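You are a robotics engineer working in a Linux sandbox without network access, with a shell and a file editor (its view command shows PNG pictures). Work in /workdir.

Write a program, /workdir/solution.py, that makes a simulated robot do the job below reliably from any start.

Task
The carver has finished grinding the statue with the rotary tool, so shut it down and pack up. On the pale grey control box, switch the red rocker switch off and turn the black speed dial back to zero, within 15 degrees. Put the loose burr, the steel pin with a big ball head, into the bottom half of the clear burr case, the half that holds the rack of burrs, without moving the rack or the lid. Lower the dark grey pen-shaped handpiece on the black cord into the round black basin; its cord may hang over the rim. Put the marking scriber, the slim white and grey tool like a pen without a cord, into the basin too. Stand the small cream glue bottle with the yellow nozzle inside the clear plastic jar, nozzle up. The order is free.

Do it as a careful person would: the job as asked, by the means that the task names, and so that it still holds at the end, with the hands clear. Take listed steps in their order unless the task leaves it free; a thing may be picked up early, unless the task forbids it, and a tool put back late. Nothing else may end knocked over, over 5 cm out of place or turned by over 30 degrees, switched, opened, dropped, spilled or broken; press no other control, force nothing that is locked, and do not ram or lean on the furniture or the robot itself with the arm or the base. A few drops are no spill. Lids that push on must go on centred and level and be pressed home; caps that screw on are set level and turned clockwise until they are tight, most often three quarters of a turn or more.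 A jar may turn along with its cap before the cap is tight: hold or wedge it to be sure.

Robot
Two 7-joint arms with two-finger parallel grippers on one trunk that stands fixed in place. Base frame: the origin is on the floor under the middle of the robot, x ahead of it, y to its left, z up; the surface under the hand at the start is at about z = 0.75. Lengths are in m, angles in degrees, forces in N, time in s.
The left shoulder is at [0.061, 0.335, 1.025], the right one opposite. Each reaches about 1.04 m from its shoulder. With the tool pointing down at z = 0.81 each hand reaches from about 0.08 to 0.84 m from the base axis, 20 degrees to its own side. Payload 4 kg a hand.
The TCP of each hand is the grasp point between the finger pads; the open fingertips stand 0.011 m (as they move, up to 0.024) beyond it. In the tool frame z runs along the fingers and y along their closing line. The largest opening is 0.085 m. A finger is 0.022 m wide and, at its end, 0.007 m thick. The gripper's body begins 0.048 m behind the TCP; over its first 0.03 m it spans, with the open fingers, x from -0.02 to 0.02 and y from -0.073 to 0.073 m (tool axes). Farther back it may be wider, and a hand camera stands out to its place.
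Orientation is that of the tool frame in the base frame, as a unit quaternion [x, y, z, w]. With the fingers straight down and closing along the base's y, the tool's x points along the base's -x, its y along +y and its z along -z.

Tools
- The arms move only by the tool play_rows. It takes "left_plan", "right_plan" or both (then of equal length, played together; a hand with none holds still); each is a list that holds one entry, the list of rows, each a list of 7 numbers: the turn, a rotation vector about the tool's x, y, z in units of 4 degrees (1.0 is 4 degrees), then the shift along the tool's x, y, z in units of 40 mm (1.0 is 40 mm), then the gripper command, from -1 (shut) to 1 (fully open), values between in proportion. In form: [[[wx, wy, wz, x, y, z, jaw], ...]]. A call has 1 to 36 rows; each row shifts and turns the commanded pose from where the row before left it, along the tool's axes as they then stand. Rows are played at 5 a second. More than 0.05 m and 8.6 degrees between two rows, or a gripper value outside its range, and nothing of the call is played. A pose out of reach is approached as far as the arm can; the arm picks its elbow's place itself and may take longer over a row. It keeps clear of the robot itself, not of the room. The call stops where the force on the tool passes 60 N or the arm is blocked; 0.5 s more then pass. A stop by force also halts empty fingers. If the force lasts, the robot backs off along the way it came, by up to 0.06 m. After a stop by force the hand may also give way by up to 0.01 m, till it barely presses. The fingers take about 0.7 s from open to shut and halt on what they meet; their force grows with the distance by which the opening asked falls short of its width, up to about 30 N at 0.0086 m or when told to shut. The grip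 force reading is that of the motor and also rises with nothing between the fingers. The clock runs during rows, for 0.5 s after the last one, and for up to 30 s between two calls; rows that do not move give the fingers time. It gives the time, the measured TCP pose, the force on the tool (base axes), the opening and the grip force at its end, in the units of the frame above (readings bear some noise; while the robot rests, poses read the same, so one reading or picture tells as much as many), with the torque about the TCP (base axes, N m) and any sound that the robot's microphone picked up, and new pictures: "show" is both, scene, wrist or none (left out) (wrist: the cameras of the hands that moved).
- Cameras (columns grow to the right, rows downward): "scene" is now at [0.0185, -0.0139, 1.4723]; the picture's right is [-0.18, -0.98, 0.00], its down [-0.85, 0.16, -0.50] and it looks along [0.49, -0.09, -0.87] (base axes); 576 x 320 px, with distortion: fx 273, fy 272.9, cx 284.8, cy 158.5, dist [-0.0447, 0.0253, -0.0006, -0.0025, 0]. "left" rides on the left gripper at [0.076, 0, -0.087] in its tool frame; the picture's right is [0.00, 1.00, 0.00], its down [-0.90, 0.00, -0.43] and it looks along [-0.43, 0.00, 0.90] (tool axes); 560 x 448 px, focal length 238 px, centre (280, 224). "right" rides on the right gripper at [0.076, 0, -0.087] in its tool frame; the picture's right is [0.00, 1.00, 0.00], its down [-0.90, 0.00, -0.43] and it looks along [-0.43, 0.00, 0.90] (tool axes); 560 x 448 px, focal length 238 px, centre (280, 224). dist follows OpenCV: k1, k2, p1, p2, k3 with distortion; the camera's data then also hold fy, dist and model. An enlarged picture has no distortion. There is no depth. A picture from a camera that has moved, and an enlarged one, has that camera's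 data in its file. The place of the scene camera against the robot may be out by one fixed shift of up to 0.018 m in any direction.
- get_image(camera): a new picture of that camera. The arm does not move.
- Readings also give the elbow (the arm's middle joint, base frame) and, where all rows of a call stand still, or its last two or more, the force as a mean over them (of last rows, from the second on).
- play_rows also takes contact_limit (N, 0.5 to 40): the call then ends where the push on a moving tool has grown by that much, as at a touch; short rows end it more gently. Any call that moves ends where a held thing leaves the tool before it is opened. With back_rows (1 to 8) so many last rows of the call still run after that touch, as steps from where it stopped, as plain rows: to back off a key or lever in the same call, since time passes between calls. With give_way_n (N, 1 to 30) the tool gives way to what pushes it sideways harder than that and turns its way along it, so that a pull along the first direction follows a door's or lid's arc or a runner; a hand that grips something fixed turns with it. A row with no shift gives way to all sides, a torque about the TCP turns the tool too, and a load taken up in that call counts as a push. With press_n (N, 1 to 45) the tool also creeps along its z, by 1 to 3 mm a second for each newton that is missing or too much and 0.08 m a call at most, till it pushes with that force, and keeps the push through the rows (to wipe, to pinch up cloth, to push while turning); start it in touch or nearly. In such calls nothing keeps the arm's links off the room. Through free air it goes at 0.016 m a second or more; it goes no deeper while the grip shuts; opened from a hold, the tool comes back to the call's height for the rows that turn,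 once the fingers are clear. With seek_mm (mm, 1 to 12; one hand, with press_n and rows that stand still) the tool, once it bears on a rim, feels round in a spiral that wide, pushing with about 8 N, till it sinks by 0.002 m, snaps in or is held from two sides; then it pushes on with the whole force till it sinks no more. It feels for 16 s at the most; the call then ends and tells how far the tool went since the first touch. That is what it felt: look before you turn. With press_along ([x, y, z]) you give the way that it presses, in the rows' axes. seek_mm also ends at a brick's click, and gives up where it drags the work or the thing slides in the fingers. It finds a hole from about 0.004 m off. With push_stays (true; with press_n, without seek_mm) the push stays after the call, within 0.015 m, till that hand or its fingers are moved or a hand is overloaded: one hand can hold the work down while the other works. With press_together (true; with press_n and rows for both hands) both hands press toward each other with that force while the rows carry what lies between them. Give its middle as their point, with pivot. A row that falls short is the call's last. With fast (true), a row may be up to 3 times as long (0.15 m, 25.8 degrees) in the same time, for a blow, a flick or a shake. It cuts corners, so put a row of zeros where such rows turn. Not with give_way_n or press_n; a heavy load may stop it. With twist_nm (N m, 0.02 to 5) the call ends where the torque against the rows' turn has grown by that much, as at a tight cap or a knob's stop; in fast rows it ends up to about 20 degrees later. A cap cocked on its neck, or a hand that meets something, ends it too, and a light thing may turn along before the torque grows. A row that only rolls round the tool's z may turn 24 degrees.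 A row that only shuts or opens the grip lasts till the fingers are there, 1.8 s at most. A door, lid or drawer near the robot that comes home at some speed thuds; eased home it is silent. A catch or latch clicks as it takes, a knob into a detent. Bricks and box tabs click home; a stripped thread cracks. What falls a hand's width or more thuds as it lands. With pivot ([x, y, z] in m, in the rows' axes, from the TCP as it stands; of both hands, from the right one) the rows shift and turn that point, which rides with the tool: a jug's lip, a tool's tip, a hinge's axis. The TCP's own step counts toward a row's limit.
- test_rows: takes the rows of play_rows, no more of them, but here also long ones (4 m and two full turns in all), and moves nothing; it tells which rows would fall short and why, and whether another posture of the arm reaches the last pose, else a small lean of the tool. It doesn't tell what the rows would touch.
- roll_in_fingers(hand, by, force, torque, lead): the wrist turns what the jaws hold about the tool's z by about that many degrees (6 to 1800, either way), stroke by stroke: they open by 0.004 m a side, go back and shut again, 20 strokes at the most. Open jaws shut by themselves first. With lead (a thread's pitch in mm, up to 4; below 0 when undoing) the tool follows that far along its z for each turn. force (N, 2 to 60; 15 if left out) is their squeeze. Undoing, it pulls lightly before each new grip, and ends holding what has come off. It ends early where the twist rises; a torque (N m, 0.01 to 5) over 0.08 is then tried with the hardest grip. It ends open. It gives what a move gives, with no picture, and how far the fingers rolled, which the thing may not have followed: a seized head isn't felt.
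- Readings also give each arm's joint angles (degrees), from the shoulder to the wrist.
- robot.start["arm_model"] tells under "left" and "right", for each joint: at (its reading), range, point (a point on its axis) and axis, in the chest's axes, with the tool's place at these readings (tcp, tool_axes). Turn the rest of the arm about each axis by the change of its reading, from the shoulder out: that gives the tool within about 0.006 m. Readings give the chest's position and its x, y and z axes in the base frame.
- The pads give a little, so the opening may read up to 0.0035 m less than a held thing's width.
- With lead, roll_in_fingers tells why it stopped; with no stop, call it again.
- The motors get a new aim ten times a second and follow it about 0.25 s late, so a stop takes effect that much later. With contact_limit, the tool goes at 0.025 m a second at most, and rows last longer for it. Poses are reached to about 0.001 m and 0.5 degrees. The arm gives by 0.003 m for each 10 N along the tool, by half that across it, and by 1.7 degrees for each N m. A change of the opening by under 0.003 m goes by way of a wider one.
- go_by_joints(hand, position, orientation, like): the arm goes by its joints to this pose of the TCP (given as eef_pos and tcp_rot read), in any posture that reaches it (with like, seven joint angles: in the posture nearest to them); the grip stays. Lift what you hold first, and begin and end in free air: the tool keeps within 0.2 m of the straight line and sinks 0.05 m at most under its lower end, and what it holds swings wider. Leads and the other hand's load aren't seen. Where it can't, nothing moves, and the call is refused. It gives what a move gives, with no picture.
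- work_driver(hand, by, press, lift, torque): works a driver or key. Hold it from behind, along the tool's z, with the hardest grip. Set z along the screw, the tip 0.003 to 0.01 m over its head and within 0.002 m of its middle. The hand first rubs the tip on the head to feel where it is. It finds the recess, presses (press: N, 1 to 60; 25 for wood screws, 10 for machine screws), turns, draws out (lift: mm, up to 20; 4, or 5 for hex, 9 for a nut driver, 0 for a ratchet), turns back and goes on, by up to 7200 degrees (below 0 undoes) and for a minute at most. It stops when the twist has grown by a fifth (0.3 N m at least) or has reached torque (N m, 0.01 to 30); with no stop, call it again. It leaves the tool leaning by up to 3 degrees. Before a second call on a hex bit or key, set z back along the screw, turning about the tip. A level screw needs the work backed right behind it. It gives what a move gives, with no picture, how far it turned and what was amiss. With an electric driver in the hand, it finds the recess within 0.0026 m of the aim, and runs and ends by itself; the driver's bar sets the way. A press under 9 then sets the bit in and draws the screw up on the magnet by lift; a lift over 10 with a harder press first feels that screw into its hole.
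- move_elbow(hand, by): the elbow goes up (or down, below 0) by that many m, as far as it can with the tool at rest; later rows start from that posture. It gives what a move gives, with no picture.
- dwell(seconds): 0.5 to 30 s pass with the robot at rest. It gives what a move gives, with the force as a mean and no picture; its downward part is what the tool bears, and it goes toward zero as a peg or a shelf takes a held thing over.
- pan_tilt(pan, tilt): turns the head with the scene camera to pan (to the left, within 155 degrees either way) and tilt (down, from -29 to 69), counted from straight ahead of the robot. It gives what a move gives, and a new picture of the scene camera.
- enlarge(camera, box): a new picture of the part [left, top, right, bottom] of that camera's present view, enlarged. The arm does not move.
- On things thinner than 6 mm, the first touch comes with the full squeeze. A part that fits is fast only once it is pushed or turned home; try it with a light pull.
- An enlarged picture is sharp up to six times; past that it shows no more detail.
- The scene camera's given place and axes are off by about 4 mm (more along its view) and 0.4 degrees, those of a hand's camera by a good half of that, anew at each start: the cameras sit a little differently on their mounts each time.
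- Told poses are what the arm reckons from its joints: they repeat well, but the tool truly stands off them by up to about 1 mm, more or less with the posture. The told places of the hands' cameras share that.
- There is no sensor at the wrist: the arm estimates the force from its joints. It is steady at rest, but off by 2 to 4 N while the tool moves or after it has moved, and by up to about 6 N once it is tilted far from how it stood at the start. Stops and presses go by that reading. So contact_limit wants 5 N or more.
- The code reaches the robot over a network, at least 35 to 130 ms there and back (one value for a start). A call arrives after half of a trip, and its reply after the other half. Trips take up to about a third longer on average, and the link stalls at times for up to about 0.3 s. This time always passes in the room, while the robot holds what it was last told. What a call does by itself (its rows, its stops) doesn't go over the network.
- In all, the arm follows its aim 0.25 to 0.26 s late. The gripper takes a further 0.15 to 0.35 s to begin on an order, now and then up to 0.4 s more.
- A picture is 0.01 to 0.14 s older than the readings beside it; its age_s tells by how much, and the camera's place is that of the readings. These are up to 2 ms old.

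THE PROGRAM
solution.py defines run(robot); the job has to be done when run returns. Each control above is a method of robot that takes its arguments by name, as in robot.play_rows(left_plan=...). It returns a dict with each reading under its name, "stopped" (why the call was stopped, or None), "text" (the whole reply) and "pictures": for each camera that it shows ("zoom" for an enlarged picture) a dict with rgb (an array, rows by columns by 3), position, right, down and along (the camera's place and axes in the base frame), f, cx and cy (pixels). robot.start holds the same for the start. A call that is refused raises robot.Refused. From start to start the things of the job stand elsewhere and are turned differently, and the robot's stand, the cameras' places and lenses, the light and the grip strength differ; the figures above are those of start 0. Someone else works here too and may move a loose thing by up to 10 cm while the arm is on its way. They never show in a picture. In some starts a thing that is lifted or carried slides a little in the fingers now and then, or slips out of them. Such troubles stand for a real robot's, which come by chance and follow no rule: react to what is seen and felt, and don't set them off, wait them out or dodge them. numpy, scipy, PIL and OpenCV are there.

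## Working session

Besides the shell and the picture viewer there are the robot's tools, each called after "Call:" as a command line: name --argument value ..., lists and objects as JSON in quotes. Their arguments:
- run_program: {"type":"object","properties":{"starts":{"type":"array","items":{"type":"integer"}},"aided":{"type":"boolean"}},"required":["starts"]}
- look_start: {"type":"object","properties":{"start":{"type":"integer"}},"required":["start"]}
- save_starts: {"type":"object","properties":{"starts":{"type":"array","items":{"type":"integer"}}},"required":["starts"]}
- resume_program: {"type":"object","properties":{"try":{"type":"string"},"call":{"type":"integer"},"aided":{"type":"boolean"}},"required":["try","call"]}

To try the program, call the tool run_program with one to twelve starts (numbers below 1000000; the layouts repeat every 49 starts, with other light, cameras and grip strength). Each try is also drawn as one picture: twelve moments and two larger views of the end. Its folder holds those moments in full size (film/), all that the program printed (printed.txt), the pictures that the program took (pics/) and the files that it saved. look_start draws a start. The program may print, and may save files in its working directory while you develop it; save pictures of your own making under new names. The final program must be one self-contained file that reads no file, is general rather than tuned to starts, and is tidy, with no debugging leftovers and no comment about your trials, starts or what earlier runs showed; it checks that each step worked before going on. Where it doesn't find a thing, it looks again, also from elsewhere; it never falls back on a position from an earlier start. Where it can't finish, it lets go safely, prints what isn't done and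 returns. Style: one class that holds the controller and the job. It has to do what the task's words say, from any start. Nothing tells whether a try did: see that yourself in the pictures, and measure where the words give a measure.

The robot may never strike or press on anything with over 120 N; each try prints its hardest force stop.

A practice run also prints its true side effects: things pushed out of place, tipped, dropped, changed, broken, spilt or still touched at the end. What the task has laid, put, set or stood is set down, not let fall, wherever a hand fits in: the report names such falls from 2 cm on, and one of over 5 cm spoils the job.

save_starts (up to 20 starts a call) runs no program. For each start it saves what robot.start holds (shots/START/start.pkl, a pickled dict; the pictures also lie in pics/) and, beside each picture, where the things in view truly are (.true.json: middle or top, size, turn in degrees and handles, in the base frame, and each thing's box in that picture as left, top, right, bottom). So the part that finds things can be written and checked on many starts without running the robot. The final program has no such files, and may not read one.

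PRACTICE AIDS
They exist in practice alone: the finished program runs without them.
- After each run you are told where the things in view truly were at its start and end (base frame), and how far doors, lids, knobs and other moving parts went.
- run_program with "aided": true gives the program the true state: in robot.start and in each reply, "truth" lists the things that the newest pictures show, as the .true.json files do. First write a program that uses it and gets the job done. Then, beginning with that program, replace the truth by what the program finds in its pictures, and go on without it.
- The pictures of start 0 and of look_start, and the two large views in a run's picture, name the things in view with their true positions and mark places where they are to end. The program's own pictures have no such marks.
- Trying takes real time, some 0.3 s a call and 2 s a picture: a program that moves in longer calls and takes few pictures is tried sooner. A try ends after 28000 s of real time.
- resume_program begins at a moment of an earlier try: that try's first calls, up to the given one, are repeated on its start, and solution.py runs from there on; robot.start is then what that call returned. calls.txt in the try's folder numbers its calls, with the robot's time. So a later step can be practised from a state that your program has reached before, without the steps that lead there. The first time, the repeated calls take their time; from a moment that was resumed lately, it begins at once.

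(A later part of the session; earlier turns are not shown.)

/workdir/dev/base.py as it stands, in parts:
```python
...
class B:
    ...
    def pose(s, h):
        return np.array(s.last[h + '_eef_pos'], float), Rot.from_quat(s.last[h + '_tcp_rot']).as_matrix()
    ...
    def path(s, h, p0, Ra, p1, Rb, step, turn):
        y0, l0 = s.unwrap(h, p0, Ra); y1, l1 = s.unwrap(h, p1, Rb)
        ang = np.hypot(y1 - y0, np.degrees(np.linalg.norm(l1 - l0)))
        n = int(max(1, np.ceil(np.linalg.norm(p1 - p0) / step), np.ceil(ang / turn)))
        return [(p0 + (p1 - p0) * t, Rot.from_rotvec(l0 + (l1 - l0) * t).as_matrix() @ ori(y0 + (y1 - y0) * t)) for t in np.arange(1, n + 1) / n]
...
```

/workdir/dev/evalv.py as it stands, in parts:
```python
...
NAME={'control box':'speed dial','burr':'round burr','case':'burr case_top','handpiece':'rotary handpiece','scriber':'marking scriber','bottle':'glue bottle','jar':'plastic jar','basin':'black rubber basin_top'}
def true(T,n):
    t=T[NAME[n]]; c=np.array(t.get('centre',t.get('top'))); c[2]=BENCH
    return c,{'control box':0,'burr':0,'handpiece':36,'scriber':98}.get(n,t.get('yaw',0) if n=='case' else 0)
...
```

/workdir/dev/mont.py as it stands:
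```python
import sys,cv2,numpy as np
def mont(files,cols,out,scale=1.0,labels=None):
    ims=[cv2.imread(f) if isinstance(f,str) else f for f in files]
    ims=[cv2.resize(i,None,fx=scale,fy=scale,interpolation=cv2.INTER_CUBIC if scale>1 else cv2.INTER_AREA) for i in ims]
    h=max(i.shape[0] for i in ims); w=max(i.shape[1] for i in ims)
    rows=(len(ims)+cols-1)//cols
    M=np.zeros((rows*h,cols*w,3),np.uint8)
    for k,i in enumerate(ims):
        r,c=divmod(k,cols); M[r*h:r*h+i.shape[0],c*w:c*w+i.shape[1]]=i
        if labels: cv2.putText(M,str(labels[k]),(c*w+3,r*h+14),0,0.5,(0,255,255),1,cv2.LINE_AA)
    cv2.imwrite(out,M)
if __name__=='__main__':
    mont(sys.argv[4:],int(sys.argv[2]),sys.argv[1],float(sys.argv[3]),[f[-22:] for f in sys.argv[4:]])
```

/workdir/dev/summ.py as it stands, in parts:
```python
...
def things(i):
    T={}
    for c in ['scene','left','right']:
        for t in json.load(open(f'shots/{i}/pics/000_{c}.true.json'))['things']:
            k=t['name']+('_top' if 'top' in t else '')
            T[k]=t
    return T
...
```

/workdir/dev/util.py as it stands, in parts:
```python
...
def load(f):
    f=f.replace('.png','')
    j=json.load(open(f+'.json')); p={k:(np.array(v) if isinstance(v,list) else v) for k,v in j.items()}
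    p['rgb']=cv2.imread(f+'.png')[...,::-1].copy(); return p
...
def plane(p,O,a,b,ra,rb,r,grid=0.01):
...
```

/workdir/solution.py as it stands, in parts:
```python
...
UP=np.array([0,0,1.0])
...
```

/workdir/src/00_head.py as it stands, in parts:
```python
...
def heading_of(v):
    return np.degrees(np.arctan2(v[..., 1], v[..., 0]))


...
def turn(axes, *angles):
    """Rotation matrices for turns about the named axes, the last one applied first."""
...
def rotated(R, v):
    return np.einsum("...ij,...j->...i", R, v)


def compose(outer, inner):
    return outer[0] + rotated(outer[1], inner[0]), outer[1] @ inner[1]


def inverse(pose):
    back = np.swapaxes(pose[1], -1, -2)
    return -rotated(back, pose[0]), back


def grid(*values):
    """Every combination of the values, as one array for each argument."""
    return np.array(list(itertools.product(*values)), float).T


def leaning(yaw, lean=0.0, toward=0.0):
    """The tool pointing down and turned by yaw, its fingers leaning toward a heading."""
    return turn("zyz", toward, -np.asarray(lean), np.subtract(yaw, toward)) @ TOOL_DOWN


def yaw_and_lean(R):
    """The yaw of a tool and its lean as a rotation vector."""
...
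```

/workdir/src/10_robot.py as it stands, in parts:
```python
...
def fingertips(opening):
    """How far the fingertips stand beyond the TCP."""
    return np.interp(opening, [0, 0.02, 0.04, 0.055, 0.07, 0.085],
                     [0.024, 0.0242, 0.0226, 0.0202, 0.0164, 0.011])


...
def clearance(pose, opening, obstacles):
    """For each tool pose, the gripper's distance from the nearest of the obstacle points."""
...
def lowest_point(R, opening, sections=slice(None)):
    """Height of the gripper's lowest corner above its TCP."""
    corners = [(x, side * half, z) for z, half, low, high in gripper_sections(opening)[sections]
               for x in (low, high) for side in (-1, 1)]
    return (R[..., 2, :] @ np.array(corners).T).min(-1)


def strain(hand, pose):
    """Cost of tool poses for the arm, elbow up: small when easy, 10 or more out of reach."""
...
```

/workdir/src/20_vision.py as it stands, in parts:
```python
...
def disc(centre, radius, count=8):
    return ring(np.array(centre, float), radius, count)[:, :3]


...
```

```bash
cd /workdir; cat > dev/t7.py <<'EOF'
exec(open('/workdir/dev/evalv.py').read())
for h in ('left','right'):
    r=[]
    for i in range(49):
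        s=pickle.load(open(f'/workdir/shots/{i}/start.pkl','rb'))
        p=np.array(s[h+'_eef_pos']); R=Rotation.from_quat(s[h+'_tcp_rot']).as_matrix(); y,l=yaw_and_lean(R)
        r.append([*p,y,np.degrees(np.linalg.norm(l)),(y-heading_of(p-SHOULDER[h]))%360,s[h+'_joint angles'][6],s[h+'_grip_width'],strain(h,(p,R))])
    r=np.array(r); print(h,np.round(r.min(0),3),np.round(r.max(0),3),sep='\n')
print([ (j['at'],j['range']) for j in s['arm_model']['left']['joints']] if 'joints' in s['arm_model']['left'] else s['arm_model']['left'])
EOF
python3 dev/t7.py; cat dev/summ.py; sed -n 1,200p runs/007_start0/solution.py | tail -n +62 | head -90
```

```text
left
[ 3.820e-01  9.500e-02  1.037e+00 -3.440e-01  0.000e+00  6.614e+00
 -1.510e+02  8.500e-02  3.986e+00]
[5.10000e-01 3.66000e-01 1.14200e+00 1.15000e-01 3.44000e-01 3.55983e+02
 1.67400e+02 8.50000e-02 1.13090e+01]
right
[ 2.8500e-01 -6.8500e-01  1.0360e+00 -1.1500e-01  0.0000e+00  3.4922e+01
 -1.4150e+02  8.5000e-02  1.3370e+00]
[ 4.88000e-01 -1.31000e-01  1.14300e+00  0.00000e+00  1.62000e-01
  3.51658e+02  1.50200e+02  8.50000e-02  9.90800e+00]
{'at': [6.11, 6.95, -13.39, 82.99, 1.51, 90.35, 160.74], 'range': [[-175.0, 175.0], [-126.0, 126.0], [-175.0, 175.0], [2.0, 145.0], [-175.0, 175.0], [-117.0, 117.0], [-175.0, 175.0]], 'point': [[0.06, 0.33, -0.1284], [0.0606, 0.3353, 0.0], [0.0866, 0.339, 0.2088], [0.1098, 0.3303, 0.4178], [0.3042, 0.2551, 0.4189], [0.4041, 0.2197, 0.4194], [0.4037, 0.2194, 0.252]], 'axis': [[0.0, 0.0, -1.0], [0.1064, 0.9943, 0.0], [0.1203, -0.0129, 0.9927], [0.332, 0.9429, -0.028], [0.9433, -0.332, 0.0044], [0.332, 0.9433, -0.0016], [-0.0022, -0.0009, -1.0]], 'slides': [False, False, False, False, False, False, False], 'tcp': [0.4034, 0.2193, 0.1099], 'tool_axes': [[-1.0, 0.0023, 0.0022], [0.0023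, 1.0, -0.0009], [-0.0022, -0.0009, -1.0]]}
import json,pickle,sys,glob,os
import numpy as np
ids=sorted(int(os.path.basename(d)) for d in glob.glob('shots/*'))
def things(i):
    T={}
    for c in ['scene','left','right']:
        for t in json.load(open(f'shots/{i}/pics/000_{c}.true.json'))['things']:
            k=t['name']+('_top' if 'top' in t else '')
            T[k]=t
    return T
if __name__=='__main__':
  for i in ids:
    T=things(i)
    s=pickle.load(open(f'shots/{i}/start.pkl','rb'))
    def f(n,y=True):
        t=T.get(n)
        if not t: return 'None'
        c=t.get('centre',t.get('top'))
        return '%4d %4d'%(c[0]*1000,c[1]*1000)+(' %4d'%t['yaw'] if y else '')
    print('%2d'%i,'sw',f('power switch',0),'|br',f('round burr'),'|cs',f('burr case_top'),'|hp',f('rotary handpiece'),'|sc',f('marking scriber'),'|gl',f('glue bottle',0),'|jar',f('plastic jar',0),'|bs',f('black rubber basin',0),T['black rubber basin_top']['top'][2])
        d = np.asarray(P, float) - pic['position']
        z = d @ pic['along']
        return np.stack([pic['cx'] + pic['f'] * (d @ pic['right']) / z, pic['cy'] + pic['f'] * (d @ pic['down']) / z], -1)
    def zoom_at(s, cam, pic, P, half):
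        u, v = s.proj(pic, P); H, W = pic['rgb'].shape[:2]
        hw, hh = half, half*H/W
        u = np.clip(u, hw, W-hw); v = np.clip(v, hh, H-hh)
        return s.zoom(cam, [u-hw, v-hh, u+hw, v+hh])
    def look(s, h, P, dist, R):
        """camera axis through P"""
        cam = np.array([0.076, 0, -0.087]); al = np.array([-0.43, 0, 0.9028])
        return s.move(h, np.array(P) - R @ (cam + al * dist), R)
UP=np.array([0,0,1.0])
def show(b,*names):
    for n in names: b.p('      TRUE',n,{k:v for k,v in b.T.get(n,{}).items() if k in('centre','now','yaw','tilt','foot_top_z')})
def run(robot):
    b = B(robot); T = b.T
    sw = np.array(T['power switch']['pivot']); dl = np.array(T['speed dial']['pivot'])
    h='right'
    R=ori(180,25,0)
    b.move(h,[0.55,-0.35,1.0],ori(180,10,0),width=0.0)
    edge=np.array([-0.010,0,0.0235])
    P=sw+[-0.008,0,0.03]
    b.look(h,sw,0.2,R); q=b.pic(h); b.zoom_at(h,q,sw+[0.02,0,0],70)
    b.move(h,P-R@edge,R)
    b.move(h,P-R@edge-0.03*UP,R,step=0.002,contact_limit=8)
    b.p('edge at',b.pose(h)[0]+R@edge)
    b.look(h,sw,0.2,R); q=b.pic(h); b.zoom_at(h,q,sw+[0.02,0,0],70); show(b,'power switch')
    pad=np.array([0,0,0.014]); C=dl+[0,0,0.016]
    for k in range(3):
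        R=ori(180-35,25,-35)
        b.move(h,C+0.04*UP-R@pad,R,width=0.055)
        b.move(h,C-R@pad,R,step=0.005,contact_limit=8)
        b.grip(h,0.030)
        b.follow(h,[(C-ori(180+a,25,a)@pad,ori(180+a,25,a)) for a in np.arange(-32,36,3)],twist_nm=0.4)
        b.grip(h,0.055)
        p,R=b.pose(h); b.move(h,p+0.04*UP); b.pic(h); show(b,'speed dial','motor control box')
    b.move(h,[0.55,-0.35,1.0],ori(180,10,0))
    # burr
    br=np.array(T['round burr']['centre']); cs=np.array(T['burr case_top']['top']); cy=T['burr case_top']['yaw']
    b.move(h,[br[0],br[1],0.83],ori(180),width=0.018); b.pic(h)
    b.move(h,[br[0],br[1],0.76],ori(180),step=0.004,contact_limit=5)
    b.move(h,b.pose(h)[0]+0.0007*UP)
    b.grip(h,0); b.move(h,b.pose(h)[0]+0.09*UP,step=0.02); b.pic(h); show(b,'round burr')
    R=ori(180+cy,22,cy-90); tip=np.array([0,0,0.0215]); C=cs+0.017*unit(cy+90)
    b.move(h,C+0.09*UP-R@tip,R); b.pic(h)
    b.move(h,C-0.03*R[:,2]+0.007*UP-R@tip,R)
    b.move(h,C+0.007*UP-R@tip,R,step=0.004,contact_limit=5); b.pic(h); show(b,'round burr')
    b.grip(h,0.008); b.pic(h); show(b,'round burr')
    b.move(h,b.pose(h)[0]-0.09*R[:,2],step=0.015); b.pic(h); show(b,'round burr','burr case_top')
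    b.move(h,[0.35,-0.45,1.05],ori(180))
    # left
    h='left'; bs=np.array(T['black rubber basin_top']['top'])
    sc=np.array(T['marking scriber']['centre']); a=98
    G=sc-0.032*unit(a); G[2]=0.7755
    b.move(h,G+0.12*UP,ori(a),width=0.045); b.pic(h)
    b.move(h,G,step=0.01,contact_limit=8); b.grip(h,0.0); b.move(h,G+0.12*UP,step=0.02); b.pic(h); show(b,'marking scriber')
    D=bs-0.032*unit(180)+0.02*unit(-90); D[2]=G[2]+0.12
    b.move(h,D,ori(180),step=0.025); b.pic(h); D[2]=G[2]
    b.move(h,D+0.04*UP,step=0.02); b.move(h,D,step=0.004,contact_limit=5); show(b,'marking scriber'); b.grip(h,0.035); b.move(h,D+0.13*UP); b.pic(h); show(b,'marking scriber')
    hp=np.array(T['rotary handpiece']['centre']); a=36
    G=hp-0.032*unit(a); G[2]=0.7765
    b.move(h,G+0.12*UP,ori(a+180),width=0.055); b.pic(h)
    b.move(h,G,step=0.01,contact_limit=8); b.grip(h,0.0); b.move(h,G+0.11*UP,step=0.02); b.pic(h); b.pic('scene'); show(b,'rotary handpiece')
    D=bs-0.032*unit(130)+0.015*unit(40); D[2]=G[2]+0.11
    b.move(h,D,ori(310),step=0.02); b.pic(h); D[2]=G[2]
    b.move(h,D+0.04*UP,step=0.02); b.move(h,D,step=0.004,contact_limit=5); show(b,'rotary handpiece'); b.grip(h,0.045); b.move(h,D+0.13*UP); b.pic(h); show(b,'rotary handpiece')
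    gl=np.array(T['glue bottle']['centre']); jar=np.array(T['plastic jar']['centre'])
    R=ori(180-32,15,180-32); tip=np.array([0,0,0.0242]); G=gl.copy(); G[2]=0.75+0.0545
    b.move(h,G+0.12*UP-R@tip,R,width=0.04); b.pic(h)
    b.move(h,G-R@tip,R,step=0.01,contact_limit=8); b.grip(h,0.0); b.pic(h); b.move(h,G+0.115*UP-R@tip,step=0.02); b.pic(h); show(b,'glue bottle')
    D=jar.copy(); D[2]=G[2]
    b.move(h,D+0.115*UP-R@tip,step=0.02); b.pic(h)
    b.move(h,D+0.03*UP-R@tip,step=0.01,contact_limit=6); b.move(h,D-R@tip,step=0.003,contact_limit=5); b.pic(h); show(b,'glue bottle','plastic jar')
    b.grip(h,0.026); b.move(h,D+0.1*UP-R@tip,step=0.01); b.pic(h); show(b,'glue bottle','plastic jar')
    b.move(h,[0.35,0.45,1.05],ori(180)); b.pic('scene')
```

```bash
cd /workdir; cat > src/40_plans.py <<'EOF'
# ---------------------------------------------------------------- grasps and set-downs

def rail(start, end, count):
    return np.linspace(start, end, count)


def frame_edges(x, y0, y1, height):
    corners = [(-x, y0, height), (x, y0, height), (x, y1, height), (-x, y1, height)]
    return np.vstack([rail(a, b, 13) for a, b in zip(corners, corners[1:] + corners[:1])])


# Points on the top of each thing, of which the gripper keeps clear.
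BULK = {
    "control box": np.vstack([frame_edges(0.07, -0.067, 0.067, 0.088) - [0.019, 0, 0], disc((0, 0, 0.116), 0.018)]),
    "burr": rail((-0.026, 0, 0.005), (0.026, 0, 0.007), 6),
    "case": np.vstack([frame_edges(0.056, -0.036, 0.034, 0.012), frame_edges(0.058, -0.112, -0.04, 0.012),
                       rail((-0.055, 0.005, 0.057), (0.055, 0.005, 0.057), 13),
                       rail((-0.055, -0.003, 0.035), (0.055, -0.003, 0.035), 13)]),
    "handpiece": np.vstack([rail((-0.09, y, 0.022), (0.07, y, 0.022), 12) for y in (-0.01, 0.01)]),
    "scriber": np.vstack([rail((-0.078, y, 0.015), (0.07, y, 0.01), 12) for y in (-0.006, 0.006)]),
    "bottle": np.vstack([disc((0, 0, 0.04), 0.0175), rail((0, 0, 0.06), (0, 0, 0.098), 3)]),
    "fallen bottle": np.vstack([rail((-0.056, y, 0.03), (0.04, 0, 0.02), 7) for y in (-0.015, 0.015)]),
    "jar": np.vstack([disc((0, 0, height), 0.045, 28) for height in (0.05, 0.094)]),
    "basin": np.vstack([disc((0, 0, 0.072), 0.115, 48), disc((0, 0, 0.072), 0.102, 48), disc((0, 0, 0.035), 0.096, 48)]),
}
FLOOR = 0.004  # the height of a container's floor


def grasps(yaws, pitches, x, depth, height, opening, gap):
    """Tool poses in a thing's frame, with costs: the pads meet it at (x, 0, height), `depth` behind their tips."""
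    yaw, pitch = grid(yaws, pitches)
    R = leaning(yaw, pitch, yaw)
    positions = np.array([x, 0, height]) - (fingertips(opening) - depth) * R[:, :, 2]
    positions[:, 2] = np.maximum(positions[:, 2], gap - lowest_point(R, opening))
    return positions, R, (pitch / 25) ** 2


def rests_in_case(case, _):
    """Places for the burr just over the free floor, rolled so that the gripper leans off the rack."""
    x, y, lift, swing, roll, tilt, flip = grid([0, -0.018, 0.018], np.arange(0.008, 0.026, 0.004),
                                               [0.004, 0.007, 0.01, 0.013], [0, -18, 18], [0, 10, 18, 26, 34],
                                               [0, -12, 12, -24, 24], [0, 180])
    R = turn("zxyz", swing, -roll, tilt, flip)
    reach = 0.026 * np.abs(R[:, :, 0])
    positions = np.stack([x, y, FLOOR + 0.0025 + lift], -1) - 0.0025 * R[:, :, 2]
    fits = (reach[:, 2] < lift) & (y + reach[:, 1] < 0.027)
    costs = 70 * lift + 8 * np.abs(x) + (swing / 40) ** 2 + (tilt / 30) ** 2 + (roll / 60) ** 2
    return *compose(case, (positions[fits], R[fits])), costs[fits]


def rests_in_basin(basin, cord_heading, side_steps, wanted_side, tilt):
    """Places for a long tool on the basin's floor, best with its rear end toward the cord."""
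    swing, side = grid(np.arange(-180, 180, 12), side_steps)
    R = turn("zy", cord_heading + 180 + swing, tilt)
    positions = basin[0] + (FLOOR + 0.075 * np.sin(np.radians(tilt))) * UP + side[:, None] * R[:, :, 1]
    return positions, R, swing, 15 * np.abs(np.abs(side) - wanted_side)


def rests_for_scriber(basin, cord_heading):
    positions, R, swing, costs = rests_in_basin(basin, cord_heading, [-0.03, -0.02, 0.02, 0.03], 0.03, 0)
    return positions, R, costs + 2 * np.sin(np.radians(swing)) ** 2


def rests_for_handpiece(basin, cord_heading):
    positions, R, swing, costs = rests_in_basin(basin, cord_heading, [-0.02, -0.01, 0, 0.01, 0.02], 0, 10)
    return positions, R, costs + (swing / 35) ** 2


def rests_in_jar(jar, _):
    yaw = np.arange(0, 360, 15)
    return np.tile(jar[0] + FLOOR * UP, (len(yaw), 1)), turn("z", yaw), np.zeros(len(yaw))


def rests_on_end(fallen, _):
    """Places near a fallen bottle for standing it on its base."""
    distance, bearing, yaw = grid([0.02, 0.06, 0.1], np.arange(0, 360, 45), np.arange(0, 360, 20))
    R = turn("zy", yaw, -90)
    feet = fallen[0] + distance[:, None] * rotated(turn("z", bearing), np.array([1.0, 0, 0]))
    return feet - R @ np.array([-0.0565, 0, 0.0175]), R, 5 * distance + 40 * np.maximum(0.36 - feet[:, 0], 0)


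def chore(target, rests, grasp, opening, release, widths, carry, body):
    return {"target": target, "rests": rests, "grasps": grasp, "opening": opening, "release": release,
            "widths": widths, "carry": carry, "body": body}


PITCHES = [0, -12, 12, -24, 24, -34, 34]
CHORES = {
    "burr": chore("case", rests_in_case, grasps([0, 180], PITCHES[:5], -0.002, 0, 0, 0.018, 0.0007),
                  0.018, 0.007, (0.0012, 0.0075), 0.085, None),
    "scriber": chore("basin", rests_for_scriber, grasps([0, 180], PITCHES, -0.032, 0.007, 0.0095, 0.045, 0.003),
                     0.045, 0.03, (0.008, 0.023), 0.115, rail((-0.07, 0, 0.01), (0.06, 0, 0.01), 8)),
    "handpiece": chore("basin", rests_for_handpiece, grasps([0, 180], PITCHES, -0.032, 0.008, 0.0135, 0.055, 0.004),
                       0.055, 0.042, (0.02, 0.033), 0.115, rail((-0.07, 0, 0.014), (0.06, 0, 0.014), 8)),
    "bottle": chore("jar", rests_in_jar, grasps(np.arange(0, 360, 15), PITCHES, 0, 0, 0.054, 0.04, 0),
                    0.04, 0.026, (0.004, 0.024), 0.115, None),
    "fallen bottle": chore("fallen bottle", rests_on_end, grasps([0, 180], [-40, 40], -0.03, 0.01, 0.0175, 0.06, 0.003),
                           0.06, 0.055, (0.027, 0.04), 0.08, rail((-0.05, 0, 0.0175), (0.03, 0, 0.0175), 4)),
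}


def crowding(pose, opening, obstacles):
    """Cost of tool poses for coming near the obstacles."""
    if not len(obstacles):
        return np.zeros(len(pose[0]))
    return (np.maximum(0.005 - clearance(pose, opening, obstacles), 0) / 0.003) ** 2


def best_rest(hand, job, grasp, rests, obstacles):
    """The cheapest tool pose for setting a thing down out of this grasp, and its cost."""
    positions, R = compose(rests[:2], grasp)
    costs = rests[2] + strain(hand, (positions, R))
    costs += 10 * (positions[:, 2] + lowest_point(R, job["release"]) < BENCH + FLOOR + 0.001)
    order = np.argsort(costs)
    best = (np.inf, None)
    for batch in np.array_split(order, len(order) // 300 + 1):
        if costs[batch[0]] > best[0]:
            break
        total = costs[batch] + crowding((positions[batch], R[batch]), job["release"], obstacles)
        if total.min() < best[0]:
            choice = batch[total.argmin()]
            best = total.min(), (positions[choice], R[choice])
    return best


def best_grasp(hand, job, place, rests, obstacles, refused):
    """The grasp (in the thing's frame) that is cheapest for both the pick and the set-down, and its cost."""
    positions, R, costs = job["grasps"]
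    tools = compose(place, (positions, R))
    costs = costs + strain(hand, tools) + crowding(tools, job["opening"], obstacles)
    for tried in refused:
        costs += 4 * (np.linalg.norm(R - tried, axis=(1, 2)) < 0.5)
    best = (np.inf, None)
    for i in np.argsort(costs):
        if costs[i] > best[0]:
            break
        total = costs[i] + best_rest(hand, job, (positions[i], R[i]), rests, obstacles)[0]
        if total < best[0]:
            best = total, (positions[i], R[i])
    return best


EOF
cat > dev/t8.py <<'EOF'
exec(open('/workdir/dev/evalv.py').read())
exec(open('/workdir/src/40_plans.py').read())
os=__import__('os'); os.chdir('/workdir')
from summ import things
name=sys.argv[1]
for i in range(49):
    T=things(i); P={}
    for n in BULK:
        if NAME.get(n) in T: c,h=true(T,n); P[n]=(c,turn('z',h))
    if name=='fallen bottle': P[name]=(P.pop('bottle')[0],turn('z',i*37))
    job=CHORES[name]
    if name not in P or job['target'] not in P: print(i,'missing'); continue
    obs=np.vstack([p[0]+BULK[n]@p[1].T for n,p in P.items() if n!=name])
    rests=job['rests'](P[job['target']],heading_of(P['control box'][0]-P['basin'][0]))
    t=time.time(); out=[]
    for hand in (['right','left'] if name=='burr' else ['left']):
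        c,g=best_grasp(hand,job,P[name],rests,obs,[]); cr,tool=best_rest(hand,job,g,rests,obs); G=compose(P[name],g)
        f=lambda p:f"y{yaw_and_lean(p[1])[0]:.0f} l{np.degrees(np.linalg.norm(yaw_and_lean(p[1])[1])):.0f} s{strain(hand,p):.1f} c{clearance((p[0][None],p[1][None]),job['release'],obs)[0]*1000:.0f}"
        loc=compose(inverse(P[job['target']]),compose(tool,inverse(g)))
        out.append(f"{hand[0]} {c:.1f} pick {f(G)} rest {f(tool)} at {np.round(loc[0]*1000).astype(int)}")
    print(i,f"{time.time()-t:.1f}s",' | '.join(out))
EOF
python3 dev/t8.py burr
```

```text
0 0.3s r 1.4 pick y180 l0 s0.1 c19 rest y176 l26 s0.1 c4 at [ 0 19 17] | l 13.8 pick y0 l24 s11.6 c13 rest y173 l28 s0.0 c5 at [ 1 19 17]
1 0.2s r 1.5 pick y180 l0 s0.2 c54 rest y114 l26 s0.1 c4 at [ 0 19 17] | l 2.3 pick y180 l24 s0.1 c44 rest y117 l28 s0.0 c5 at [-1 19 17]
2 0.2s r 2.4 pick y180 l12 s0.0 c51 rest y-102 l35 s0.1 c3 at [-19  19  17] | l 13.7 pick y180 l24 s11.5 c41 rest y81 l28 s0.0 c5 at [ 1 19 17]
3 0.3s r 1.3 pick y180 l0 s0.0 c36 rest y-76 l26 s0.1 c4 at [ 0 19 17] | l 2.4 pick y180 l24 s0.2 c37 rest y107 l28 s0.0 c5 at [-1 19 17]
4 0.2s r 1.5 pick y180 l0 s0.2 c110 rest y-85 l26 s0.1 c4 at [ 0 19 17] | l 2.3 pick y180 l24 s0.1 c64 rest y98 l28 s0.0 c5 at [-1 19 17]
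5 0.3s r 1.3 pick y180 l0 s0.0 c76 rest y175 l26 s0.1 c4 at [ 0 19 17] | l 1.6 pick y180 l12 s0.1 c60 rest y175 l26 s0.1 c5 at [-1 19 17]
6 0.5s r 1.9 pick y180 l12 s0.0 c75 rest y11 l28 s0.1 c3 at [-18  19  17] | l 14.8 pick y0 l24 s11.6 c59 rest y10 l22 s0.9 c3 at [-1 23 17]
7 0.3s r 1.4 pick y180 l0 s0.0 c71 rest y123 l26 s0.1 c4 at [ 0 19 17] | l 2.4 pick y180 l24 s0.2 c58 rest y126 l28 s0.0 c5 at [-1 19 17]
8 0.3s r 1.5 pick y180 l0 s0.2 c14 rest y-85 l26 s0.1 c4 at [ 0 19 17] | l 5.4 pick y180 l24 s0.1 c4 rest y98 l28 s0.0 c5 at [-1 19 17]
9 0.2s r 3.0 pick y180 l24 s0.0 c85 rest y119 l50 s0.0 c4 at [ 1 19 17] | l 2.5 pick y180 l24 s0.2 c50 rest y126 l28 s0.0 c5 at [ 1 19 17]
10 0.4s r 1.5 pick y180 l0 s0.1 c12 rest y136 l26 s0.1 c4 at [ 0 19 17] | l 1.3 pick y180 l0 s0.1 c12 rest y136 l26 s0.0 c4 at [ 0 19 17]
11 0.2s r 3.0 pick y180 l24 s0.0 c56 rest y113 l50 s0.0 c4 at [-17  19  17] | l 2.3 pick y180 l24 s0.1 c38 rest y120 l28 s0.0 c5 at [ 1 19 17]
12 0.4s r 1.8 pick y180 l12 s0.0 c88 rest y147 l28 s0.1 c3 at [ 0 19 17] | l 2.3 pick y0 l24 s0.1 c72 rest y147 l28 s0.0 c5 at [ 1 19 17]
13 0.5s r 2.5 pick y180 l12 s0.0 c69 rest y8 l22 s0.1 c2 at [-18  23  17] | l 4.1 pick y0 l24 s0.1 c54 rest y10 l30 s0.6 c1 at [ 0 23 17]
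14 0.3s r 1.4 pick y180 l0 s0.1 c76 rest y-104 l26 s0.1 c4 at [ 0 19 17] | l 13.7 pick y180 l24 s11.5 c48 rest y79 l28 s0.0 c5 at [-1 19 17]
15 0.2s r 1.7 pick y180 l12 s0.0 c22 rest y-156 l28 s0.0 c3 at [ 0 19 17] | l 2.3 pick y0 l24 s0.1 c14 rest y30 l28 s0.0 c5 at [-1 19 17]
16 0.3s r 2.5 pick y180 l24 s0.0 c41 rest y134 l40 s0.0 c3 at [ 0 19 14] | l 1.3 pick y180 l0 s0.1 c39 rest y146 l26 s0.0 c4 at [ 0 19 17]
17 0.2s r 2.9 pick y180 l24 s0.0 c92 rest y-69 l40 s0.2 c3 at [18 19 17] | l 13.7 pick y180 l24 s11.5 c68 rest y96 l28 s0.0 c5 at [ 1 19 17]
18 0.3s r 1.3 pick y180 l0 s0.0 c46 rest y-95 l26 s0.1 c4 at [ 0 19 17] | l 2.6 pick y180 l24 s0.2 c37 rest y87 l22 s0.0 c3 at [-1 23 17]
19 0.2s r 1.3 pick y180 l0 s0.0 c24 rest y-160 l26 s0.1 c4 at [ 0 19 17] | l 14.8 pick y0 l24 s12.5 c21 rest y-163 l28 s0.0 c5 at [ 1 19 17]
20 0.4s r 1.8 pick y180 l12 s0.0 c48 rest y147 l28 s0.1 c3 at [18 19 17] | l 2.5 pick y0 l24 s0.1 c35 rest y147 l28 s0.0 c5 at [19 19 17]
21 0.1s r 3.0 pick y180 l24 s0.0 c63 rest y-62 l50 s0.0 c4 at [-1 19 17] | l 2.3 pick y180 l24 s0.1 c49 rest y105 l28 s0.0 c5 at [ 1 19 17]
22 0.4s r 2.2 pick y180 l12 s0.0 c94 rest y160 l35 s0.1 c4 at [-18  19  17] | l 1.4 pick y180 l0 s0.1 c86 rest y172 l26 s0.1 c4 at [ 0 19 17]
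23 0.3s r 1.3 pick y180 l0 s0.0 c36 rest y-165 l26 s0.0 c4 at [ 0 19 17] | l 12.3 pick y180 l24 s0.2 c25 rest y-168 l37 s0.3 c-4 at [-1 24 17]
24 0.3s r 1.3 pick y180 l0 s0.0 c71 rest y178 l26 s0.0 c4 at [ 0 19 17] | l 18.7 pick y180 l24 s12.4 c65 rest y172 l40 s0.1 c-1 at [-1 23 14]
25 0.2s r 1.9 pick y180 l12 s0.0 c3 rest y-154 l26 s0.1 c5 at [ 1 19 17] | l 8.5 pick y0 l24 s0.1 c-2 rest y29 l28 s0.0 c5 at [-1 19 17]
26 0.2s r 1.8 pick y180 l12 s0.0 c111 rest y180 l28 s0.1 c3 at [-18  19  17] | l 2.4 pick y180 l24 s0.1 c88 rest y174 l28 s0.1 c5 at [ 1 19 17]
27 0.4s r 1.4 pick y180 l0 s0.1 c111 rest y-120 l26 s0.1 c4 at [ 0 19 17] | l 1.4 pick y180 l0 s0.1 c111 rest y60 l26 s0.1 c4 at [ 0 19 17]
28 0.4s r 1.4 pick y180 l0 s0.1 c26 rest y-128 l26 s0.1 c4 at [ 0 19 17] | l 20.2 pick y180 l24 s11.5 c25 rest y54 l26 s0.3 c-3 at [-18  24  17]
29 0.2s r 1.8 pick y180 l12 s0.0 c45 rest y165 l28 s0.0 c3 at [-18  19  17] | l 3.5 pick y180 l24 s0.1 c21 rest y153 l43 s0.1 c2 at [-1 23 17]
30 0.2s r 2.3 pick y180 l12 s0.0 c41 rest y-101 l35 s0.0 c2 at [-1 19 17] | l 2.3 pick y180 l24 s0.1 c42 rest y82 l28 s0.0 c5 at [ 1 19 17]
31 0.2s r 1.7 pick y180 l12 s0.0 c68 rest y173 l28 s0.0 c3 at [ 0 19 17] | l 3.7 pick y180 l24 s0.2 c37 rest y166 l30 s0.1 c1 at [ 0 23 17]
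32 0.2s r 18.0 pick y180 l24 s0.0 c-4 rest y166 l28 s0.0 c4 at [ 1 19 17] | l 29.1 pick y0 l24 s11.6 c-4 rest y166 l28 s0.0 c5 at [ 1 19 17]
33 0.4s r 2.9 pick y180 l12 s0.0 c74 rest y-62 l30 s0.2 c2 at [-1 23 17] | l 1.3 pick y180 l0 s0.1 c72 rest y122 l26 s0.0 c4 at [ 0 19 17]
34 0.2s r 1.3 pick y180 l0 s0.0 c15 rest y150 l26 s0.1 c4 at [ 0 19 17] | l 14.7 pick y180 l24 s12.4 c12 rest y153 l28 s0.0 c5 at [-1 19 17]
35 0.4s r 1.4 pick y180 l0 s0.1 c51 rest y-100 l26 s0.1 c4 at [ 0 19 17] | l 1.3 pick y180 l0 s0.1 c51 rest y80 l26 s0.0 c4 at [ 0 19 17]
36 0.5s r 1.4 pick y180 l0 s0.1 c12 rest y-166 l26 s0.1 c4 at [ 0 19 17] | l 1.8 pick y0 l12 s0.2 c10 rest y-169 l28 s0.1 c4 at [ 0 19 17]
37 0.2s r 3.0 pick y180 l24 s0.0 c17 rest y89 l50 s0.0 c4 at [-17  19  17] | l 14.5 pick y180 l12 s13.0 c6 rest y99 l26 s0.0 c5 at [ 1 19 17]
38 0.2s r 3.1 pick y180 l24 s0.0 c45 rest y-60 l50 s0.1 c4 at [17 19 17] | l 2.3 pick y180 l24 s0.1 c33 rest y107 l28 s0.0 c5 at [ 1 19 17]
39 0.2s r 3.0 pick y180 l24 s0.0 c26 rest y-65 l50 s0.1 c4 at [17 19 17] | l 2.3 pick y180 l24 s0.1 c13 rest y102 l28 s0.0 c5 at [ 1 19 17]
40 0.2s r 1.8 pick y180 l12 s0.0 c43 rest y-106 l28 s0.1 c3 at [18 19 17] | l 13.0 pick y0 l24 s10.8 c33 rest y80 l28 s0.0 c5 at [-1 19 17]
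41 0.2s r 2.1 pick y180 l12 s0.0 c89 rest y131 l22 s0.0 c2 at [ 0 23 17] | l 14.7 pick y180 l24 s12.4 c89 rest y126 l28 s0.0 c5 at [ 1 19 17]
42 0.3s r 1.5 pick y180 l0 s0.2 c60 rest y-99 l26 s0.1 c4 at [ 0 19 17] | l 2.3 pick y180 l24 s0.1 c43 rest y84 l28 s0.0 c5 at [-1 19 17]
43 0.3s r 1.5 pick y180 l0 s0.2 c39 rest y-76 l26 s0.1 c4 at [ 0 19 17] | l 2.3 pick y180 l24 s0.1 c22 rest y107 l28 s0.0 c5 at [-1 19 17]
44 0.3s r 1.5 pick y180 l0 s0.2 c34 rest y134 l26 s0.1 c4 at [ 0 19 17] | l 2.3 pick y180 l24 s0.1 c30 rest y137 l28 s0.0 c5 at [-1 19 17]
45 0.1s r 2.9 pick y180 l24 s0.0 c83 rest y-60 l40 s0.2 c3 at [18 19 17] | l 2.3 pick y180 l24 s0.1 c65 rest y105 l28 s0.0 c5 at [ 1 19 17]
46 0.3s r 2.7 pick y180 l12 s0.0 c112 rest y-71 l30 s0.1 c2 at [-1 23 17] | l 13.0 pick y180 l24 s10.7 c80 rest y110 l28 s0.0 c5 at [ 1 19 17]
47 0.4s r 1.4 pick y180 l0 s0.1 c105 rest y-107 l26 s0.1 c4 at [ 0 19 17] | l 1.3 pick y180 l0 s0.1 c105 rest y73 l26 s0.0 c4 at [ 0 19 17]
48 0.5s r 1.4 pick y180 l0 s0.1 c32 rest y-164 l26 s0.1 c4 at [ 0 19 17] | l 3.1 pick y180 l0 s0.1 c32 rest y-166 l22 s0.3 c2 at [17 23 17]
```

```bash
cd /workdir; python3 - <<'EOF'
import sys; sys.path.insert(0,'dev')
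from util import *
from summ import things
ims=[]
for i in (32,25,8,10):
    T=things(i); c=np.array(T['round burr']['centre']); p=load(f'shots/{i}/pics/000_scene.png')
    ims.append(plane(p,[c[0],c[1],0.755],[0,-1,0],[1,0,0],(-0.22,0.08),(-0.18,0.12),0.0007,0)); print(c,T['burr case_top'])
mont(ims,4,'view/a.png')
EOF
for n in scriber handpiece; do python3 dev/t8.py $n | awk '{$1="";$2=""; print}' | sort | uniq -c | sort -k3 -n | tail -12; done; python3 dev/t8.py bottle;  python3 dev/t8.py "fallen bottle" | sort -k4 -n | tail -12
```

```text
[ 0.386 -0.39   0.753] {'name': 'burr case', 'top': [0.35, -0.257, 0.754], 'size': [0.11, 0.068], 'yaw': -11.0}
[ 0.386 -0.34   0.753] {'name': 'burr case', 'top': [0.27, -0.255, 0.754], 'size': [0.11, 0.068], 'yaw': 26.0}
[ 0.386 -0.34   0.753] {'name': 'burr case', 'top': [0.345, -0.239, 0.754], 'size': [0.11, 0.068], 'yaw': -85.0}
[ 0.386 -0.29   0.753] {'name': 'burr case', 'top': [0.341, -0.199, 0.754], 'size': [0.11, 0.068], 'yaw': -44.0}
      1   l 0.1 pick y98 l0 s0.1 c48 rest y131 l0 s0.0 c5 at [-22 -20 4]
      3   l 0.1 pick y98 l0 s0.1 c38 rest y131 l0 s0.0 c5 at [-22 -20 4]
      8   l 0.1 pick y98 l0 s0.1 c38 rest y131 l0 s0.0 c5 at [22 20 4]
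     37   l 0.2 pick y98 l0 s0.1 c38 rest y131 l0 s0.0 c5 at [-22 -20 4]
      8   l 0.5 pick y36 l12 s0.3 c77 rest y143 l2 s0.0 c27 at [ 0 0 17]
      4   l 0.7 pick y36 l12 s0.5 c77 rest y143 l2 s0.0 c27 at [ 0 0 17]
     19   l 0.8 pick y36 l12 s0.5 c77 rest y143 l2 s0.0 c27 at [ 0 0 17]
      6   l 1.0 pick y36 l12 s0.8 c77 rest y143 l2 s0.0 c27 at [ 0 0 17]
      9   l 1.0 pick y36 l24 s0.1 c72 rest y143 l14 s0.0 c18 at [ 0 0 17]
      1   l 1.1 pick y36 l24 s0.2 c72 rest y143 l14 s0.0 c18 at [ 0 0 17]
      2   l 1.1 pick y36 l24 s0.2 c71 rest y143 l14 s0.0 c18 at [ 0 0 17]
0 0.0s l 0.8 pick y150 l12 s0.0 c55 rest y135 l12 s0.0 c3 at [0 0 4]
1 0.0s l 0.8 pick y150 l12 s0.0 c58 rest y135 l12 s0.0 c3 at [0 0 4]
2 0.0s l 0.0 pick y135 l0 s0.0 c15 rest y180 l0 s0.0 c5 at [0 0 4]
3 0.0s l 0.8 pick y165 l12 s0.0 c87 rest y135 l12 s0.0 c3 at [0 0 4]
4 0.0s l 0.0 pick y165 l0 s0.0 c28 rest y180 l0 s0.0 c5 at [0 0 4]
5 0.0s l 0.8 pick y165 l12 s0.0 c55 rest y-135 l12 s0.0 c3 at [0 0 4]
6 0.0s l 0.0 pick y-165 l0 s0.0 c70 rest y-180 l0 s0.0 c5 at [0 0 4]
7 0.0s l 0.0 pick y-150 l0 s0.0 c115 rest y180 l0 s0.0 c5 at [0 0 4]
8 0.0s l 0.8 pick y-165 l12 s0.0 c26 rest y135 l12 s0.0 c3 at [0 0 4]
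9 0.0s l 0.0 pick y165 l0 s0.0 c15 rest y180 l0 s0.0 c5 at [0 0 4]
10 0.0s l 0.8 pick y-150 l12 s0.0 c60 rest y-135 l12 s0.0 c3 at [0 0 4]
11 0.0s l 0.0 pick y-165 l0 s0.0 c53 rest y-180 l0 s0.0 c5 at [0 0 4]
12 0.0s l 7.1 pick y165 l24 s0.0 c51 rest y180 l24 s0.0 c-2 at [0 0 4]
13 0.0s l 0.0 pick y-165 l0 s0.0 c47 rest y-180 l0 s0.0 c5 at [0 0 4]
14 0.0s l 0.9 pick y180 l12 s0.1 c94 rest y135 l12 s0.0 c3 at [0 0 4]
15 0.0s l 0.1 pick y165 l0 s0.1 c31 rest y180 l0 s0.0 c5 at [0 0 4]
16 0.0s l 0.0 pick y165 l0 s0.0 c20 rest y180 l0 s0.0 c5 at [0 0 4]
17 0.0s l 0.8 pick y135 l12 s0.0 c89 rest y135 l12 s0.0 c3 at [0 0 4]
18 0.0s l 0.0 pick y-165 l0 s0.0 c37 rest y-180 l0 s0.0 c5 at [0 0 4]
19 0.0s l 0.0 pick y135 l0 s0.0 c56 rest y180 l0 s0.0 c5 at [0 0 4]
20 0.0s l 0.8 pick y-150 l12 s0.0 c83 rest y135 l12 s0.0 c3 at [0 0 4]
21 0.0s l 0.0 pick y-165 l0 s0.0 c37 rest y-180 l0 s0.0 c5 at [0 0 4]
22 0.0s l 7.1 pick y150 l24 s0.0 c54 rest y180 l24 s0.0 c-2 at [0 0 4]
23 0.0s l 0.0 pick y180 l0 s0.0 c35 rest y180 l0 s0.0 c5 at [0 0 4]
24 0.0s l 0.1 pick y165 l0 s0.1 c98 rest y180 l0 s0.0 c5 at [0 0 4]
25 0.0s l 0.8 pick y180 l12 s0.0 c64 rest y135 l12 s0.0 c3 at [0 0 4]
26 0.0s l 0.0 pick y135 l0 s0.0 c12 rest y180 l0 s0.0 c5 at [0 0 4]
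27 0.0s l 0.9 pick y-165 l12 s0.1 c90 rest y-135 l12 s0.0 c3 at [0 0 4]
28 0.0s l 0.8 pick y150 l12 s0.0 c72 rest y135 l12 s0.0 c3 at [0 0 4]
29 0.0s l 0.2 pick y-150 l0 s0.1 c100 rest y180 l0 s0.0 c5 at [0 0 4]
30 0.0s l 0.8 pick y150 l12 s0.0 c41 rest y135 l12 s0.0 c3 at [0 0 4]
31 0.0s l 0.0 pick y165 l0 s0.0 c66 rest y180 l0 s0.0 c5 at [0 0 4]
32 0.0s l 0.8 pick y150 l12 s0.0 c59 rest y135 l12 s0.0 c3 at [0 0 4]
33 0.0s l 0.8 pick y-165 l12 s0.0 c45 rest y-135 l12 s0.0 c3 at [0 0 4]
34 0.0s l 0.0 pick y-150 l0 s0.0 c119 rest y180 l0 s0.0 c5 at [0 0 4]
35 0.0s l 0.0 pick y-120 l0 s0.0 c8 rest y180 l0 s0.0 c5 at [0 0 4]
36 0.0s l 0.0 pick y-120 l0 s0.0 c12 rest y180 l0 s0.0 c5 at [0 0 4]
37 0.0s l 0.8 pick y180 l12 s0.0 c55 rest y135 l12 s0.0 c3 at [0 0 4]
38 0.0s l 0.0 pick y150 l0 s0.0 c28 rest y180 l0 s0.0 c5 at [0 0 4]
39 0.0s l 0.1 pick y180 l0 s0.1 c38 rest y180 l0 s0.0 c5 at [0 0 4]
40 0.0s l 0.0 pick y180 l0 s0.0 c122 rest y180 l0 s0.0 c5 at [0 0 4]
41 missing
42 0.0s l 0.8 pick y180 l12 s0.0 c38 rest y135 l12 s0.0 c3 at [0 0 4]
43 0.0s l 0.0 pick y165 l0 s0.0 c19 rest y180 l0 s0.0 c5 at [0 0 4]
44 0.0s l 0.8 pick y180 l12 s0.0 c40 rest y135 l12 s0.0 c3 at [0 0 4]
45 0.0s l 0.0 pick y180 l0 s0.0 c34 rest y180 l0 s0.0 c5 at [0 0 4]
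46 0.0s l 0.1 pick y180 l0 s0.1 c124 rest y180 l0 s0.0 c5 at [0 0 4]
47 0.0s l 7.1 pick y165 l24 s0.0 c52 rest y180 l24 s0.0 c-2 at [0 0 4]
48 0.0s l 0.0 pick y165 l0 s0.0 c18 rest y180 l0 s0.0 c5 at [0 0 4]
15 0.0s l 39.7 pick y-165 l40 s36.7 c33 rest y-80 l50 s0.0 c5 at [-85 -33  56]
26 0.0s l 40.4 pick y-118 l40 s7.9 c-11 rest y160 l50 s0.0 c6 at [ 8  2 56]
25 0.0s l 40.5 pick y-155 l40 s36.5 c50 rest y-60 l50 s0.0 c32 at [-95 -17  56]
19 0.0s l 41.2 pick y-17 l40 s10.4 c-11 rest y40 l50 s0.2 c17 at [ 56 103  56]
38 0.0s l 43.2 pick y-34 l40 s12.0 c-11 rest y160 l50 s0.0 c10 at [66 52 56]
14 0.0s l 48.4 pick y158 l40 s44.3 c92 rest y-80 l50 s0.0 c34 at [-102  -23   56]
5 0.0s l 59.7 pick y-175 l40 s56.4 c43 rest y-60 l50 s0.0 c11 at [-84 -48  56]
4 0.0s l 75.0 pick y148 l40 s0.0 c-18 rest y-20 l130 s0.0 c51 at [ 41 -17  56]
44 0.0s l 76.9 pick y-172 l40 s73.8 c34 rest y-60 l50 s0.0 c33 at [-86 -44  56]
16 0.0s l 83.6 pick y-128 l40 s12.2 c-20 rest y160 l50 s0.0 c11 at [-7 -1 56]
24 0.0s l 107.1 pick y168 l40 s104.1 c72 rest y-80 l50 s0.0 c15 at [-65   4  56]
39 0.0s l 190.2 pick y3 l40 s12.6 c-35 rest y-60 l50 s0.1 c6 at [ 68 -19  56]
```

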